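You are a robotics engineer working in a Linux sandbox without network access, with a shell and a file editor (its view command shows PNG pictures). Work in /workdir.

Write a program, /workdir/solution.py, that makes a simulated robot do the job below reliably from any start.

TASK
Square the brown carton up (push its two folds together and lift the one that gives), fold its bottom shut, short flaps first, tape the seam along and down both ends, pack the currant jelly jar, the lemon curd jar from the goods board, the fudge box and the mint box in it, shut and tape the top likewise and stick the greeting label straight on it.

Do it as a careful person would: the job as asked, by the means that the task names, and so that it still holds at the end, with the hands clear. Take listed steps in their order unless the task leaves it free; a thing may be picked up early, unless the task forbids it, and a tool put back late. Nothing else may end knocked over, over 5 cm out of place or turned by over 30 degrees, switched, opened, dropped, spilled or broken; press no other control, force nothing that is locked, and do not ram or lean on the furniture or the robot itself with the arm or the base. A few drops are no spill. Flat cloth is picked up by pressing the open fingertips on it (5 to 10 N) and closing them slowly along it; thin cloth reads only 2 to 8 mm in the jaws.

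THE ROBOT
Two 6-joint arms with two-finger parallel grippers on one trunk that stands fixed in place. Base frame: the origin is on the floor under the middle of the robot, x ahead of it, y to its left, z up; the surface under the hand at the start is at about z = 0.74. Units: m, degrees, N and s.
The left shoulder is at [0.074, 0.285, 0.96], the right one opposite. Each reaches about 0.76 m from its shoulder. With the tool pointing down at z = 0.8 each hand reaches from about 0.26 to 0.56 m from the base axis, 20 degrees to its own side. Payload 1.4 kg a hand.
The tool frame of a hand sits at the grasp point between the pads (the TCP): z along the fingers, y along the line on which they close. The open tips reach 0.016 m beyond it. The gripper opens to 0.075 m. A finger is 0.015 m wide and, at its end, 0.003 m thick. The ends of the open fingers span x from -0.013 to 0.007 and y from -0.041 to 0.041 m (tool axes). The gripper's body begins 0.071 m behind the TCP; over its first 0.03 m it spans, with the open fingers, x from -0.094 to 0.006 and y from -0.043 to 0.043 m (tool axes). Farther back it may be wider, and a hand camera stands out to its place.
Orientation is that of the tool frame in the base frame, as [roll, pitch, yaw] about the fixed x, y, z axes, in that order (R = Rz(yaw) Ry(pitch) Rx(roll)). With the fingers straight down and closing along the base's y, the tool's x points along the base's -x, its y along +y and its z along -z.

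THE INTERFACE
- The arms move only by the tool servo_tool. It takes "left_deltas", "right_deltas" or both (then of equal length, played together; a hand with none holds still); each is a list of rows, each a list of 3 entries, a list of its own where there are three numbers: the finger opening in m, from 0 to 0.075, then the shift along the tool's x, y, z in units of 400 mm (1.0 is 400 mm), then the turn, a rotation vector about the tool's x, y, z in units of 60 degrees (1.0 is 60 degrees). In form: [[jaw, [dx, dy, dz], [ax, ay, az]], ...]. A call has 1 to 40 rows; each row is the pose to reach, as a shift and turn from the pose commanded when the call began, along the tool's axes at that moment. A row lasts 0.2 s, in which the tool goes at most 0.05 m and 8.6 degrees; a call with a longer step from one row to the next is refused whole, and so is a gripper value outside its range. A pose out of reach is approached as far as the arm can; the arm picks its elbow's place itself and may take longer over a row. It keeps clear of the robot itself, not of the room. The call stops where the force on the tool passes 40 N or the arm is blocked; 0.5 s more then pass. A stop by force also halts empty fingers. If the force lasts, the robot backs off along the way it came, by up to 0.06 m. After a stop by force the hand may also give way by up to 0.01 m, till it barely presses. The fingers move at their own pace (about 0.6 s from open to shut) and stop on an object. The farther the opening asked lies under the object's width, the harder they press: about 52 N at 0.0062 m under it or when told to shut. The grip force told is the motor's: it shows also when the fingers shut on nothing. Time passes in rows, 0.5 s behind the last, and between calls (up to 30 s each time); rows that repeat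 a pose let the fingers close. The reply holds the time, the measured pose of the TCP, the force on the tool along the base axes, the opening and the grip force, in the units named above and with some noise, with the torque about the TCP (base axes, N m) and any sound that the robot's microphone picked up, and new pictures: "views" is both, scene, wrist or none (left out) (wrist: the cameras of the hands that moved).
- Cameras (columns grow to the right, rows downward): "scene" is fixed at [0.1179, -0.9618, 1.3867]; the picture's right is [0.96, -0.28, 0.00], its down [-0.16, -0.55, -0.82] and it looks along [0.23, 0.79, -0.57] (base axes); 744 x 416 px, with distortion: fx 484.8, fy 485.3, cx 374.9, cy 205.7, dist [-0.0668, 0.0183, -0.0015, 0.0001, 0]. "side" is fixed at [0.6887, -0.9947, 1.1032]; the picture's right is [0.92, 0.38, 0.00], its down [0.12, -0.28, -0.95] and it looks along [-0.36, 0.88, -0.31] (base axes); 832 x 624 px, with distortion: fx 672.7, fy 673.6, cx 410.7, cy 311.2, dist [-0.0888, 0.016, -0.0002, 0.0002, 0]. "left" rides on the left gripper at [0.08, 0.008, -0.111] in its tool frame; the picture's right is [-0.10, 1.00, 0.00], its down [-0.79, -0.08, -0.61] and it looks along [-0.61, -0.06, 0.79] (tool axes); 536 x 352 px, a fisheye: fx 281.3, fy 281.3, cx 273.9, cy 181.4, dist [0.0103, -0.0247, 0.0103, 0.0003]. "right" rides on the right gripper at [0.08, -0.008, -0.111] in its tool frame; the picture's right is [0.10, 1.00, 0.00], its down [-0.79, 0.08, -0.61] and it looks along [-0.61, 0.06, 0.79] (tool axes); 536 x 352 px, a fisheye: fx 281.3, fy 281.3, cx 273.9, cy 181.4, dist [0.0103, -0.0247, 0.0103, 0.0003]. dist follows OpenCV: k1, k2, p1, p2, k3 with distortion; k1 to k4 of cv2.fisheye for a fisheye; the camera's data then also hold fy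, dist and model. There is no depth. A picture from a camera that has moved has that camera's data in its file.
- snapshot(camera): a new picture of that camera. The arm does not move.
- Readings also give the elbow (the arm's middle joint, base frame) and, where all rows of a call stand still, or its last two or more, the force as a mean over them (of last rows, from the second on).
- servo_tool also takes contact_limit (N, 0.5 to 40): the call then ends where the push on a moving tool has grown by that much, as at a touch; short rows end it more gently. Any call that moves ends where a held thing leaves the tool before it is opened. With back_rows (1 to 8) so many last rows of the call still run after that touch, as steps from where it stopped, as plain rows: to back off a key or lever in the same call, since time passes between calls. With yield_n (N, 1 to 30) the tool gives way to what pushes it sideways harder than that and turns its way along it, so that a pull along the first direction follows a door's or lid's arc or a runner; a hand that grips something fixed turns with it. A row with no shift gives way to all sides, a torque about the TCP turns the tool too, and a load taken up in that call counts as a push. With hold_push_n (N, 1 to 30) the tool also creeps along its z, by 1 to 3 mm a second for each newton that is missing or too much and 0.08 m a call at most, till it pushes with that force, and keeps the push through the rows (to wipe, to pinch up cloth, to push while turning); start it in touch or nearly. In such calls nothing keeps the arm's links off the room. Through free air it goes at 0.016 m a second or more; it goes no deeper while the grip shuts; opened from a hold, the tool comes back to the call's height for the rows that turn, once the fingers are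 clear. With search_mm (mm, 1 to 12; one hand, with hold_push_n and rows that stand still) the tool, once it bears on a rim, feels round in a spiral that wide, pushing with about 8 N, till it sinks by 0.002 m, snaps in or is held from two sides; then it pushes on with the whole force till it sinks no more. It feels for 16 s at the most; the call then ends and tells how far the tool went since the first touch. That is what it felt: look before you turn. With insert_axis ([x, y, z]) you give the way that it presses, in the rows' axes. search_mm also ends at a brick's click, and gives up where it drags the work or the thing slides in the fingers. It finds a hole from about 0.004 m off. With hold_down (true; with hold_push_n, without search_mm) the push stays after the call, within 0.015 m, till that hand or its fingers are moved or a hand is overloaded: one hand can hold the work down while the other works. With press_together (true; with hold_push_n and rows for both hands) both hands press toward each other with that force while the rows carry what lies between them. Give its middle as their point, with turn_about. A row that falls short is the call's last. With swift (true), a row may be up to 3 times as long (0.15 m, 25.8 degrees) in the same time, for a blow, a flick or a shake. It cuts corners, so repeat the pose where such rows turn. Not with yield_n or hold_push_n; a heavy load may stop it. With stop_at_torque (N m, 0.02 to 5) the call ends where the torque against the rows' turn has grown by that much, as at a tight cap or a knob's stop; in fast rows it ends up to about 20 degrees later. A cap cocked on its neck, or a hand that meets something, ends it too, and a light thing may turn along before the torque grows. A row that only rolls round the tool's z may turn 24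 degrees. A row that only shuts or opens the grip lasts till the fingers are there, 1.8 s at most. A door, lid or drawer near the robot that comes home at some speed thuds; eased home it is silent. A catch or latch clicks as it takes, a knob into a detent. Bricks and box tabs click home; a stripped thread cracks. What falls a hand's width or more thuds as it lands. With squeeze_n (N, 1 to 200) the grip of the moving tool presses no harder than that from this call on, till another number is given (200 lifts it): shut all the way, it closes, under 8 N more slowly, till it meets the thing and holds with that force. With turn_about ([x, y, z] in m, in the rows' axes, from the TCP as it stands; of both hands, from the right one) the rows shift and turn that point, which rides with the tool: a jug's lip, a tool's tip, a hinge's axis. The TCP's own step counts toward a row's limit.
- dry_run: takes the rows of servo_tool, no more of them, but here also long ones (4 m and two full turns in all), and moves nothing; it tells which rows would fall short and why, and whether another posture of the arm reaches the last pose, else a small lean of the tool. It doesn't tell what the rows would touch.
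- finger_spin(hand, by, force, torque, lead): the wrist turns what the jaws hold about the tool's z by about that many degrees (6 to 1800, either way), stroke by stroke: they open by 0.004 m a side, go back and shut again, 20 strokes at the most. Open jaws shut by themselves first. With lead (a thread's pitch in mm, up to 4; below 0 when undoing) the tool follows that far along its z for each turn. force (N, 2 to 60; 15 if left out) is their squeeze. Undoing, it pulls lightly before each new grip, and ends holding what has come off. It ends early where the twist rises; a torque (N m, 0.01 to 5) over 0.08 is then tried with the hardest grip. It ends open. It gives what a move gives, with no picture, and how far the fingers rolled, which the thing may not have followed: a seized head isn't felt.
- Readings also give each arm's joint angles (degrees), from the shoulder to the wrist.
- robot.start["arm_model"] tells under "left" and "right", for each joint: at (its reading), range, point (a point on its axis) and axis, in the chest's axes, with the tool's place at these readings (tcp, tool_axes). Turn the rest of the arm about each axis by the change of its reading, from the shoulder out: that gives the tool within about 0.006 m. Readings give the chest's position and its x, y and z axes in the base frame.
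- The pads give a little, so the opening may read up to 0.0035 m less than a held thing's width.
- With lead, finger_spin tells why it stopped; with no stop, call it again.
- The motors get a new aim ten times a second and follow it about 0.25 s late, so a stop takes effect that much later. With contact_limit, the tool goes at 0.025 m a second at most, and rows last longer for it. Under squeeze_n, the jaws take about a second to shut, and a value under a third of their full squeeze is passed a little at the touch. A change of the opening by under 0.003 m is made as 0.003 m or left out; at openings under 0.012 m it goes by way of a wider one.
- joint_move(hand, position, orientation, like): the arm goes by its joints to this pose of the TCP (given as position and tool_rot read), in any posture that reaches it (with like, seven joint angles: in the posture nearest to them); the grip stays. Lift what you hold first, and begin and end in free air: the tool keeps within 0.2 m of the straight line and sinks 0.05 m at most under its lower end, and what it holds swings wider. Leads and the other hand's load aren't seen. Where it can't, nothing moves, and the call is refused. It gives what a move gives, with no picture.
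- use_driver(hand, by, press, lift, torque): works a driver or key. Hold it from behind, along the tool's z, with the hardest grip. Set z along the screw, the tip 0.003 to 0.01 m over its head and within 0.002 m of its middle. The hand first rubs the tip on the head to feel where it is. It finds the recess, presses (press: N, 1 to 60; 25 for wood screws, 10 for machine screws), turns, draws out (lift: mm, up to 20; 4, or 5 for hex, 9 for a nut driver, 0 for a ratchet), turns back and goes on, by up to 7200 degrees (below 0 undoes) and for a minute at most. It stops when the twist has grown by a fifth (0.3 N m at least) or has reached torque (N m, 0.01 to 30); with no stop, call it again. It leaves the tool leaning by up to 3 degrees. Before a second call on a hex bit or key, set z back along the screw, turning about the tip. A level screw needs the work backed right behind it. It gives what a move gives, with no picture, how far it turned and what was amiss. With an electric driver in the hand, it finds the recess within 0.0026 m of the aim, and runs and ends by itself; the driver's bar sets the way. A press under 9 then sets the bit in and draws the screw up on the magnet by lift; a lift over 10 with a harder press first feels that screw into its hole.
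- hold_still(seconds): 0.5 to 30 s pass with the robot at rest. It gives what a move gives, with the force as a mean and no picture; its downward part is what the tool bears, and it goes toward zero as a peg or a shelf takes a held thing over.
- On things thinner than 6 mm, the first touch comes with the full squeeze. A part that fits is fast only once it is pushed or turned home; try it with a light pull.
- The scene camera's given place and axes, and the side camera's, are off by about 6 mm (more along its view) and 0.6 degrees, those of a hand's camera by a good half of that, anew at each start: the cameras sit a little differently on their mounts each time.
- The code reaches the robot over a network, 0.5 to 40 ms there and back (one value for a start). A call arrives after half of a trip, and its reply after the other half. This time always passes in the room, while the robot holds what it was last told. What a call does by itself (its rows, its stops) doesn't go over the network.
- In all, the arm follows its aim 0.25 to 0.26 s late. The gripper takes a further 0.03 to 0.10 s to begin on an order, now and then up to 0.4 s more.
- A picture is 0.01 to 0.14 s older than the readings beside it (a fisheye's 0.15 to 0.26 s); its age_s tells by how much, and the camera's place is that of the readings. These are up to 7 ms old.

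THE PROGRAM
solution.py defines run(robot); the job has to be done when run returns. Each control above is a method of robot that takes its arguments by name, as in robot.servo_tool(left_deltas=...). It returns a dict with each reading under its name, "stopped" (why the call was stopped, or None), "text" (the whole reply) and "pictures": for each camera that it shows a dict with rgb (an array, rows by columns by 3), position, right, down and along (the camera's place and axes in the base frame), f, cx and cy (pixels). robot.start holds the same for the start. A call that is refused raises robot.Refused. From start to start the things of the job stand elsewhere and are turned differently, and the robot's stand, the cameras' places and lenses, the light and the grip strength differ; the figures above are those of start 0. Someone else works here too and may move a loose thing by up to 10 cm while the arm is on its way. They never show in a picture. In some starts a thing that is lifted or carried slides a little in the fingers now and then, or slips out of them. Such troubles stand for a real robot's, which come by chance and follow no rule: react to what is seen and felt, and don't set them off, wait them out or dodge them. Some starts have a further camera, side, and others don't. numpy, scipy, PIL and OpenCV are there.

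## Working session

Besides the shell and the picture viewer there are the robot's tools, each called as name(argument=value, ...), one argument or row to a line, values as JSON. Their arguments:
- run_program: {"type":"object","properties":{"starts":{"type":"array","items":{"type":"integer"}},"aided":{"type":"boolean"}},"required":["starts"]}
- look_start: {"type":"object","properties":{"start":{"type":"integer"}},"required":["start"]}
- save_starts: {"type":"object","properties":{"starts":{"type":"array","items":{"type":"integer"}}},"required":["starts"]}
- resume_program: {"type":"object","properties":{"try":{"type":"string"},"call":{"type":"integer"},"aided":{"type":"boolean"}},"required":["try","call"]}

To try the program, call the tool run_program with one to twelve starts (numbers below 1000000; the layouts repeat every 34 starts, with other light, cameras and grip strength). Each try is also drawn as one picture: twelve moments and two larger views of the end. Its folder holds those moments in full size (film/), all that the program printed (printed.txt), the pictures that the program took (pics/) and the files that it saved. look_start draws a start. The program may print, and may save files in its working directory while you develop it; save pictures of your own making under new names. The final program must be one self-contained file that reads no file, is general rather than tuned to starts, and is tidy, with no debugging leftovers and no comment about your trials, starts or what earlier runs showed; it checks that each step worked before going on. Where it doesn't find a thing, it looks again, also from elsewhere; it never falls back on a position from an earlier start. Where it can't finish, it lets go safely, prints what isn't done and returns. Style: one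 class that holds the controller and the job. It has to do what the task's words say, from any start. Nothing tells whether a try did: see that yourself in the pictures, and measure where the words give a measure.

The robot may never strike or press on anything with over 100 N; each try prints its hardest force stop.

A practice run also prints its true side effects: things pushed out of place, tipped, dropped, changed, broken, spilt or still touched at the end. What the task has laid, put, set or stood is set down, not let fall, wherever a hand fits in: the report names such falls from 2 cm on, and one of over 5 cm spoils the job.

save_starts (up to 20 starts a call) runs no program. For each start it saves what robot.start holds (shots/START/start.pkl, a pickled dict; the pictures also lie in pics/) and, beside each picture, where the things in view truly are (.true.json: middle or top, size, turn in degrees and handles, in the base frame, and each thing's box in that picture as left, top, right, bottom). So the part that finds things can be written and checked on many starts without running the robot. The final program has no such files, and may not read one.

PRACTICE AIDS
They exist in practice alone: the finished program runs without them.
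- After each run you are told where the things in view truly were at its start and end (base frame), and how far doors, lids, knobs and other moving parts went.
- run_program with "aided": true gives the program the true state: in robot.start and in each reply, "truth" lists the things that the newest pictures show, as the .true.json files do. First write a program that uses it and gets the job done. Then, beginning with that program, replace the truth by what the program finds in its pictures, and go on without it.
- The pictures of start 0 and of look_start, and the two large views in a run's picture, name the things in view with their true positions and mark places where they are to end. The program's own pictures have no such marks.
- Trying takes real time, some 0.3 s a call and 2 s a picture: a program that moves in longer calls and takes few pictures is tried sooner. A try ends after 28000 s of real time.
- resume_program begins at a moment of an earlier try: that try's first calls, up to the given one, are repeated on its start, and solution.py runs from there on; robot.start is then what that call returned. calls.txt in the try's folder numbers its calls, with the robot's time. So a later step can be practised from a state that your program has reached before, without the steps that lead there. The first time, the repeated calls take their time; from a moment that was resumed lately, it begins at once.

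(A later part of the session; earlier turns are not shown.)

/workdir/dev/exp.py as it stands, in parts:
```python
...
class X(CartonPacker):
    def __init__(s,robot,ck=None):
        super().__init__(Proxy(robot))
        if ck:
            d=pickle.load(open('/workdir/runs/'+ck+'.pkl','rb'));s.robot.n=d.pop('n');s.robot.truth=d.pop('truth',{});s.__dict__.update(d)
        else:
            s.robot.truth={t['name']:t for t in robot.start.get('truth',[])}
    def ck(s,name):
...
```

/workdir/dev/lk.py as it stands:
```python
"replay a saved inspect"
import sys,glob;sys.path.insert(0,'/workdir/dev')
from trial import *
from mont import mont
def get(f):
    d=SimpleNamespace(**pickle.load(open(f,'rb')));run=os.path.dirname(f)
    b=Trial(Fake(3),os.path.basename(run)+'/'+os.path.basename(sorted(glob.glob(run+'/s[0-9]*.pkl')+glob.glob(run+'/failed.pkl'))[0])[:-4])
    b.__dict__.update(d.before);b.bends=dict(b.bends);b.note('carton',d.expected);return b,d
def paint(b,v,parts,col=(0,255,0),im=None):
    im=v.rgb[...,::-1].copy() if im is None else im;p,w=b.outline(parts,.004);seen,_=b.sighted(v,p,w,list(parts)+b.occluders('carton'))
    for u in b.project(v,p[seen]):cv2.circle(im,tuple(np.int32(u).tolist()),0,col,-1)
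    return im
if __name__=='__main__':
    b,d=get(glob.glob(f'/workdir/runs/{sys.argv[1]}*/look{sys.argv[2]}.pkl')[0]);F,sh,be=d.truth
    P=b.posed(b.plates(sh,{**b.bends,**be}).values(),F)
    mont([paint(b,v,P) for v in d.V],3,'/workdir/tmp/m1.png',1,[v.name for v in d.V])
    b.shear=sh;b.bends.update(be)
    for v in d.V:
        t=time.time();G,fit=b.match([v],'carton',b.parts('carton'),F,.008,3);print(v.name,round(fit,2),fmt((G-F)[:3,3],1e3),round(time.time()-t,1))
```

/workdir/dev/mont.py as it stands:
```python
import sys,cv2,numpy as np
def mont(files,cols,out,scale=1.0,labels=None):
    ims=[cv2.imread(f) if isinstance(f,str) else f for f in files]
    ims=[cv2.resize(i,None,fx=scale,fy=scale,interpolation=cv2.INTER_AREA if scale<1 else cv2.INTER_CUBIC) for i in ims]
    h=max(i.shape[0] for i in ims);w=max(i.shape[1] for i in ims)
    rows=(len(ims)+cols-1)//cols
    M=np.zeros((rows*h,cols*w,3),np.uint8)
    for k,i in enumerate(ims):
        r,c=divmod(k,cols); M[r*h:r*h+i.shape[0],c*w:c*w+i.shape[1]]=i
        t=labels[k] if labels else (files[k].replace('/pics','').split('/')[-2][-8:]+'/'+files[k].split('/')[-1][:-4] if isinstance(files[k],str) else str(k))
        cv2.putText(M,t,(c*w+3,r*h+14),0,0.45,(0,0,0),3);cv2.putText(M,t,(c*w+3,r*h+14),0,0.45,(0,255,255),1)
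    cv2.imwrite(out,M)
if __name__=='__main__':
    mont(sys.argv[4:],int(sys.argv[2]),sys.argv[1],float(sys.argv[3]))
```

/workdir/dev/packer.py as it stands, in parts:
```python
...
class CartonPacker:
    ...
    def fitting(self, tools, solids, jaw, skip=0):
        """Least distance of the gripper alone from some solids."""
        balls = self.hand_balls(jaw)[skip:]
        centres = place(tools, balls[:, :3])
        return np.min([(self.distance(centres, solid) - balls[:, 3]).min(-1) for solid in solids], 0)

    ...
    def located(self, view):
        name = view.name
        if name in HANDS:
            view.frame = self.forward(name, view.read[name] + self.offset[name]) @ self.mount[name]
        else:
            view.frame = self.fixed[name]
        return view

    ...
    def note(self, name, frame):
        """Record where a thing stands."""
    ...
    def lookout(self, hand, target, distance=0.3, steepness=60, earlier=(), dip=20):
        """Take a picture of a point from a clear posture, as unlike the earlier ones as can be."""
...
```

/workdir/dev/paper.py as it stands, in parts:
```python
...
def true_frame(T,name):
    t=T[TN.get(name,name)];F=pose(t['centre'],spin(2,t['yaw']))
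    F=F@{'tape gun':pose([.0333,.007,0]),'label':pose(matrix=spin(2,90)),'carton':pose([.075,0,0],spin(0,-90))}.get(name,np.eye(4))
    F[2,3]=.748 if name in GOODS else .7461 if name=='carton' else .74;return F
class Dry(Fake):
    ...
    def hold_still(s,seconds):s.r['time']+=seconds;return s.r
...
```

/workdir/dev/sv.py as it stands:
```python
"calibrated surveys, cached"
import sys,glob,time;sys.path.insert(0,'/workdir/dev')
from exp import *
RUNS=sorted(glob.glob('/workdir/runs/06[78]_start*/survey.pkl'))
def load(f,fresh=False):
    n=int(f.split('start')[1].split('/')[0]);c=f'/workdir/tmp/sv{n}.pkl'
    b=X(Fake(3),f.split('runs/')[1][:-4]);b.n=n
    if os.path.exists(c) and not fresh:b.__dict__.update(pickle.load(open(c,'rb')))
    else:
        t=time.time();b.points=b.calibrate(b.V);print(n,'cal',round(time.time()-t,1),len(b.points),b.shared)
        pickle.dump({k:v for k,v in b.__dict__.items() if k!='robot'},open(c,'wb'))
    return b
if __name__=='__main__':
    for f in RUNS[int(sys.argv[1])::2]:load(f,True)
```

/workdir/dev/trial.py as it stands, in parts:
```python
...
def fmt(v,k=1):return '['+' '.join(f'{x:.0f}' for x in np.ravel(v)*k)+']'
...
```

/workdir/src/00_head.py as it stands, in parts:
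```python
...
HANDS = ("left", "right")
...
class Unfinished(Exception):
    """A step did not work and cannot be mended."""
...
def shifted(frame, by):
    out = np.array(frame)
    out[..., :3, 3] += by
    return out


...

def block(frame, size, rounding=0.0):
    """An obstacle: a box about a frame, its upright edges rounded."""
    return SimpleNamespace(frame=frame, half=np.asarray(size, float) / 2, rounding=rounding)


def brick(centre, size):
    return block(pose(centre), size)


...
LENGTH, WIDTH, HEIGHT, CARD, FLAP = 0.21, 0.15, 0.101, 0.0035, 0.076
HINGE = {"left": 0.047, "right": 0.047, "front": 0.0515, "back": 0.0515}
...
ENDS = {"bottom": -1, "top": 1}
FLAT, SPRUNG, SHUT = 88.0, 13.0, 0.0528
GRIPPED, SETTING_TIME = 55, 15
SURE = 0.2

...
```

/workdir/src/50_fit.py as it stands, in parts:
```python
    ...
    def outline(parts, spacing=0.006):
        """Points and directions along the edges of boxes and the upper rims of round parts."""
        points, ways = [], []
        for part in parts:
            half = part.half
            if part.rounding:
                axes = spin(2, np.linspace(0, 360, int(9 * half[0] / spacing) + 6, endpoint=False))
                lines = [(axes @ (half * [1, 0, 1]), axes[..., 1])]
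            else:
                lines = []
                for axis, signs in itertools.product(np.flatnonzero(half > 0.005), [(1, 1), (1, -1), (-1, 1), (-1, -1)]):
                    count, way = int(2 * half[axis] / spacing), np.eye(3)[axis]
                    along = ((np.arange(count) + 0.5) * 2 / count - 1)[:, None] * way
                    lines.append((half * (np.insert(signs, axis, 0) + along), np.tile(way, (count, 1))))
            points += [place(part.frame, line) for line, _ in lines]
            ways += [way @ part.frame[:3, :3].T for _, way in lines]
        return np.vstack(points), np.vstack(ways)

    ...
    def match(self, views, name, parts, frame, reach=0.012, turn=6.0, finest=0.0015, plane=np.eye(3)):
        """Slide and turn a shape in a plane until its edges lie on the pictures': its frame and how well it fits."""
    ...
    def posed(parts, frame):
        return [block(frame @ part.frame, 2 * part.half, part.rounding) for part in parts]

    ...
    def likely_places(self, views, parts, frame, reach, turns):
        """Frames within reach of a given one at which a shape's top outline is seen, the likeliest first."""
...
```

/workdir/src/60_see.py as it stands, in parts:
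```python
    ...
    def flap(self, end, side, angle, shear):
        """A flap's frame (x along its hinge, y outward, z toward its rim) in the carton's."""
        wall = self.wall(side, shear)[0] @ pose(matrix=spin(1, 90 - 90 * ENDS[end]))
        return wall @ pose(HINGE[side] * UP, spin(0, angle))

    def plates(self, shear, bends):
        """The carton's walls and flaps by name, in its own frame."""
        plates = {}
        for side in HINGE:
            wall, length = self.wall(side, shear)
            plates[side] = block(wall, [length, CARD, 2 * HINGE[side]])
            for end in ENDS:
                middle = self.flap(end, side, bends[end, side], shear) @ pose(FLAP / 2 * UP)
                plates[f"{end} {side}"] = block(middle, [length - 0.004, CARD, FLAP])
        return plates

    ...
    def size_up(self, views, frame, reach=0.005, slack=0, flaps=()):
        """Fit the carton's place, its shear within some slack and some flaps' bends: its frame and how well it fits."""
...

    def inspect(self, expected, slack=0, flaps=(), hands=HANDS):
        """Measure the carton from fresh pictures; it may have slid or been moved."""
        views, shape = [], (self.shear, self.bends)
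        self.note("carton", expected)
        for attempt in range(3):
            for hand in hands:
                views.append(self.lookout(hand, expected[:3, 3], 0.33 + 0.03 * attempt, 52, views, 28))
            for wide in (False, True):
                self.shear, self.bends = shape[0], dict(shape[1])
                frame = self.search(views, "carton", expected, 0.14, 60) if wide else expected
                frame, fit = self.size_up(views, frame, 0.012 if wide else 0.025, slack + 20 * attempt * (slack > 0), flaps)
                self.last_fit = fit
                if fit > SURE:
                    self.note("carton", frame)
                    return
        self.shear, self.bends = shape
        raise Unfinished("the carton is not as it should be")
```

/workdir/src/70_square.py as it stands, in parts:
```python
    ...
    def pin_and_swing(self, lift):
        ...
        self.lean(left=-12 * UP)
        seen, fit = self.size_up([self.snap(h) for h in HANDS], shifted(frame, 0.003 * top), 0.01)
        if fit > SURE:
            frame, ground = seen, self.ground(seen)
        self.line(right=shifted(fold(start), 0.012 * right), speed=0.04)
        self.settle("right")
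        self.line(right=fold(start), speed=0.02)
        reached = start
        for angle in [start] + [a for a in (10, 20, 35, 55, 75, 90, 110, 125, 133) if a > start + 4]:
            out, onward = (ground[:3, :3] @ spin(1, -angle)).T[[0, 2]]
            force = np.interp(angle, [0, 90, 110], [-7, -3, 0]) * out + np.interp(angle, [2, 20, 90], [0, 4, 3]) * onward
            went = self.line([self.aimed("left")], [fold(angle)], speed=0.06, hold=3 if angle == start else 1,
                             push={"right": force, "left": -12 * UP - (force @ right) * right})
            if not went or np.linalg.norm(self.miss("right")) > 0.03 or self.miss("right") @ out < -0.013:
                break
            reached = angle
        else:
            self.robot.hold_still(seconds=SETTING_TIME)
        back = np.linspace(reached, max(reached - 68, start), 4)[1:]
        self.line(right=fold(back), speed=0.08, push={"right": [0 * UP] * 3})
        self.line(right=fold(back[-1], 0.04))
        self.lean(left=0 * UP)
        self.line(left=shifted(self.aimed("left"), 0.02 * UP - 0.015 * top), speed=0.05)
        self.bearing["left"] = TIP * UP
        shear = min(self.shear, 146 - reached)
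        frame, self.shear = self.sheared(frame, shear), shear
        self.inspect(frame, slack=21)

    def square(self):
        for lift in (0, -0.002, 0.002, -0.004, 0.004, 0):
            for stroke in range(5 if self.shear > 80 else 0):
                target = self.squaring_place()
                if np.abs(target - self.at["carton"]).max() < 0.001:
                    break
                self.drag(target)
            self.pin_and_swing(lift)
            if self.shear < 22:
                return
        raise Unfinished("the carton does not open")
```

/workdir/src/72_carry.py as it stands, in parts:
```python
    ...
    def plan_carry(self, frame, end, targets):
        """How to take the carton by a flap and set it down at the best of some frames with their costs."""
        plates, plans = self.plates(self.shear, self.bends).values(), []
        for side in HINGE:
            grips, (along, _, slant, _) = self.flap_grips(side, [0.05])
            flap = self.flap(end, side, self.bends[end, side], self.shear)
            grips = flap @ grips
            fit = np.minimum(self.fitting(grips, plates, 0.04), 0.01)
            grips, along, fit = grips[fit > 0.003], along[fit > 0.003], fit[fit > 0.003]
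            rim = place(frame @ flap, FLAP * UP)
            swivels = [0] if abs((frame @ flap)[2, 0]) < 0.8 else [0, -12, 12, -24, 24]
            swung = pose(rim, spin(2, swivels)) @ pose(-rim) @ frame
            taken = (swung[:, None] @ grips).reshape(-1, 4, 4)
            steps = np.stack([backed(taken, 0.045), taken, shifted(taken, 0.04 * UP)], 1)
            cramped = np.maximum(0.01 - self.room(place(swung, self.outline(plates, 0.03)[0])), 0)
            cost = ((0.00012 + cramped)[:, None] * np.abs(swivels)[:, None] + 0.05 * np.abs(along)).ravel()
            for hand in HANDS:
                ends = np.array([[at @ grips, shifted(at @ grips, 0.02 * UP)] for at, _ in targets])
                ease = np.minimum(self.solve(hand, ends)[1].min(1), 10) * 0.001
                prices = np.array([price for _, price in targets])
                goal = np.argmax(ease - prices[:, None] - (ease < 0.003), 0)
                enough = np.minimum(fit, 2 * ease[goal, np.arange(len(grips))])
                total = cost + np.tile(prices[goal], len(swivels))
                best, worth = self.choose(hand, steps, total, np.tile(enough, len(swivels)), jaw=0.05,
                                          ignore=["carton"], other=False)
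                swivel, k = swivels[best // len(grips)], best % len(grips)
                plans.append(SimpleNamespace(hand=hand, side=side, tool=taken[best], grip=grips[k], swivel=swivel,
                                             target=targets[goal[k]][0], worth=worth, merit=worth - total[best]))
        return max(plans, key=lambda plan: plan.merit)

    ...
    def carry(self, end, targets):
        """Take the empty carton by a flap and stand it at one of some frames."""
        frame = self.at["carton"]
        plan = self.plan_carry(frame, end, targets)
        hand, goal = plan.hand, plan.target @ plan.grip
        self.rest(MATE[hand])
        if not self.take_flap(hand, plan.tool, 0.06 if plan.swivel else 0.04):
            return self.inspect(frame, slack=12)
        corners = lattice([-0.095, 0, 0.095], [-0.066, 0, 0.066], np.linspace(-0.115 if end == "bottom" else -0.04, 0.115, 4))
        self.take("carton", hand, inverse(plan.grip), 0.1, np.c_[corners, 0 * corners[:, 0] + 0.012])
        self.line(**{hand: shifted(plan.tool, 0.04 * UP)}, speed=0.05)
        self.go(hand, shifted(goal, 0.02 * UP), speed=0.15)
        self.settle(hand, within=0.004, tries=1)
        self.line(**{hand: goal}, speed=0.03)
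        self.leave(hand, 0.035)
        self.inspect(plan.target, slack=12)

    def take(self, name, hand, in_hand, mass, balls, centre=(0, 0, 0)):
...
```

```bash
cd /workdir; python3 - <<'E'
s=open('src/00_head.py').read()
s=s.replace('''def block(frame, size, rounding=0.0):
    """An obstacle: a box about a frame, its upright edges rounded."""
    return SimpleNamespace(frame=frame, half=np.asarray(size, float) / 2, rounding=rounding)''','''def block(frame, size, rounding=0.0, seamless=()):
    """A box about a frame, its upright edges rounded; at its seamless ends (1, -1 along z) no edge shows."""
    return SimpleNamespace(frame=frame, half=np.asarray(size, float) / 2, rounding=rounding, seamless=seamless)''')
s=s.replace("SURE = 0.2","SURE = 0.45")
open('src/00_head.py','w').write(s)
s=open('src/50_fit.py').read()
s=s.replace("block(frame @ part.frame, 2 * part.half, part.rounding) for","block(frame @ part.frame, 2 * part.half, part.rounding, part.seamless) for")
s=s.replace('''                    lines.append((half * (np.insert(signs, axis, 0) + along), np.tile(way, (count, 1))))
''','''                    if axis or signs[1] not in part.seamless:
                        lines.append((half * (np.insert(signs, axis, 0) + along), np.tile(way, (count, 1))))
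''')
open('src/50_fit.py','w').write(s)
s=open('src/60_see.py').read()
s=s.replace('''block(wall, [length, CARD, 2 * HINGE[side]])''','''block(wall, [length, CARD, 2 * HINGE[side]], 0, [ENDS[e] for e in ENDS if abs(bends[e, side]) < 15])''')
s=s.replace("block(middle, [length - 0.004, CARD, FLAP])","block(middle, [length - 0.004, CARD, FLAP], 0, [-1])")
old=s[s.index("    def inspect("):]
new='''    def recognise(self, views, guesses, slack, flaps):
        """Take the carton's place and shape from pictures, near one of some frames if need be; False if unsure."""
        shape = self.shear, self.bends

        def sized_up(frame, reach):
            self.shear, self.bends = shape[0], dict(shape[1])
            return self.size_up(views, frame, reach, slack, flaps) + (self.shear, self.bends)

        found = [sized_up(guesses[0], 0.025)]
        if found[0][1] < SURE + 0.15:
            self.shear, self.bends = shape
            parts = self.parts("carton")
            places = [self.match(views, "carton", parts, at, 0.015, 6, 0.016) for guess in guesses
                      for at, _ in self.likely_places(views, parts, guess, 0.15, 90)[:12]]
            found += [sized_up(at, 0.015) for at, _ in sorted(places, key=lambda pair: -pair[1])[:3]]
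        frame, fit, self.shear, self.bends = max(found, key=lambda entry: entry[1])
        self.last_fit = fit
        if fit > SURE:
            self.note("carton", frame)
        else:
            self.shear, self.bends = shape
        return fit > SURE

    def inspect(self, expected, slack=0, flaps=(), otherwise=()):
        """Measure the carton from fresh pictures; it may have slid, tipped or been moved."""
        views = []
        self.note("carton", expected)
        for attempt in range(3):
            for hand in HANDS:
                views.append(self.lookout(hand, expected[:3, 3], 0.35 + 0.03 * attempt, 54, views, 27))
            if self.recognise(views, [expected, *otherwise], slack + 21 * attempt * (slack > 0), flaps):
                return
        raise Unfinished("the carton is not as it should be")
'''
s=s.replace(old,new)
open('src/60_see.py','w').write(s)
s=open('src/70_square.py').read()
s=s.replace('''        else:
            self.robot.hold_still(seconds=SETTING_TIME)
''','').replace("max(reached - 68, start)","max(reached - 48, start)").replace("min(self.shear, 146 - reached)","min(self.shear, 148 - reached)").replace("if self.shear < 22:","if self.shear < 28:")
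s=s.replace("(10, 20, 35, 55, 75, 90, 110, 125, 133)","(10, 20, 35, 55, 75, 95, 115, 133)")
open('src/70_square.py','w').write(s)
s=open('src/72_carry.py').read()
s=s.replace('''        self.inspect(plan.target, slack=12)
''','''        self.shear = relaxed
        self.inspect(plan.target, slack=14)
''').replace('''        hand, goal = plan.hand, plan.target @ plan.grip
''','''        hand, goal, relaxed = plan.hand, plan.target @ plan.grip, min(self.shear, RELAXED)
''')
s=s.replace('''            flap = self.flap(end, side, self.bends[end, side], self.shear)
            grips = flap @ grips
            fit = np.minimum(self.fitting(grips, plates, 0.04), 0.01)
''','''            flap, later = (self.flap(end, side, self.bends[end, side], s) for s in (self.shear, min(self.shear, RELAXED)))
            fit = np.minimum(self.fitting(flap @ grips, plates, 0.04), 0.01)
''').replace('''            taken = (swung[:, None] @ grips).reshape(-1, 4, 4)
''','''            taken, grips = (swung[:, None] @ flap @ grips).reshape(-1, 4, 4), later @ grips
''').replace("return self.inspect(frame, slack=12)","return self.inspect(frame, slack=14)")
open('src/72_carry.py','w').write(s)
s=open('src/00_head.py').read()
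s=s.replace("FLAT, SPRUNG, SHUT = 88.0, 13.0, 0.0528","FLAT, SPRUNG, RELAXED, SHUT = 88.0, 15.0, 7.0, 0.0528")
open('src/00_head.py','w').write(s)
s=open('dev/exp.py').read()
s=s.replace("s.__dict__.update(d)\n","s.__dict__.update(d)\n            for o in s.obstacles.values():o.__dict__.setdefault('seamless',())\n")
open('dev/exp.py','w').write(s)
s=open('dev/sv.py').read()
s=s.replace("    return b\n","    for v in b.V:v.fields={}\n    return b\n")
open('dev/sv.py','w').write(s)
E
cat > tmp/o.py <<'E'
import sys;sys.path.insert(0,'/workdir/dev')
from lk import *
import sv
for f in(60,141,155,166,179,200,231):
    b,d=get(f'/workdir/runs/070_start3/look{f}.pkl');F,sh,be=d.truth;t=time.time();ok=b.recognise(d.V,[d.expected],21,[])
    print(f,ok,fmt((b.at['carton']-F)[:3,3],1e3),b.shear,round(sh),round(b.last_fit,2),round(time.time()-t,1))
for f in sv.RUNS:
    b=sv.load(f);F=true_frame(b.T,'carton');V=[b.located(v) for v in b.V if v.name in HANDS];print(round(b.match(V,'carton',b.parts('carton'),F,.008,3)[1],2),round(b.match(V,'carton',b.parts('carton'),shifted(F,[.04,.03,0]),.008,3)[1],2),end='; ')
E
python3 tmp/o.py
```

```text
60 True [4 -5 1] 23.0 24 0.75 1.1
141 True [4 -4 -0] 20.0 20 0.76 1.0
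155 False [-61 -20 1] 20.0 4 0.39 5.5
166 False [-60 -27 1] 31.0 7 0.32 5.6
179 True [3 -2 1] 7.0 7 0.74 1.2
200 True [5 -4 1] 8.0 7 0.72 5.3
231 True [3 -3 1] 9.0 7 0.67 5.2
0.54 0.03; 0.48 0.01; 0.55 -0.0; 0.5 -0.01; 0.56 -0.02; 0.55 0.14; 0.56 -0.0; 0.54 0.19; 0.47 -0.0; 0.52 0.1; 
```

```bash
cd /workdir; cat > tmp/o.py <<'E'
import sys;sys.path.insert(0,'/workdir/dev')
from lk import *
import sv
for f in sv.RUNS:
    b=sv.load(f);F=true_frame(b.T,'carton');V=[b.located(v) for v in b.V if v.name in HANDS];F=b.match(V,'carton',b.parts('carton'),F,.008,3)[0]
    G,fit=b.match([b.located(b.V[-1])],'carton',b.parts('carton'),F,.02,3);print(b.n,fmt((G-F)[:2,3],1e3),round(fit,2),end='; ')
E
python3 tmp/o.py; sed -n 60,159p src/40_cal.py | grep -n "fixed\|shared\|self.fit"
```

```text
0 [2 2] 0.45; 1 [0 1] 0.63; 2 [-1 2] 0.51; 3 [-1 -4] 0.51; 40 [-1 -4] 0.86; 44 [-2 -1] 0.46; 52 [3 1] 0.49; 57 [-3 1] 0.45; 61 [0 4] 0.52; 66 [1 4] 0.67; 59:        """Fit joint offsets, arm stands, camera mounts and fixed cameras to what the pictures share."""
61:        mount, fixed = dict(self.mount), dict(self.fixed)
63:        spread = np.r_[arm, arm, np.tile([0.008, 0.008, 0.015, 0.012, 0.012, 0.012], len(fixed)),
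76:            for name, move in zip(fixed, moves[6:]):
77:                frames[names == name] = self.fixed[name] = fixed[name] @ move
78:            return frames @ moves[6 + len(fixed):]
98:        self.shared = np.bincount(owner[seen][angle < 0.002], minlength=len(views))
99:        self.fit = x
```

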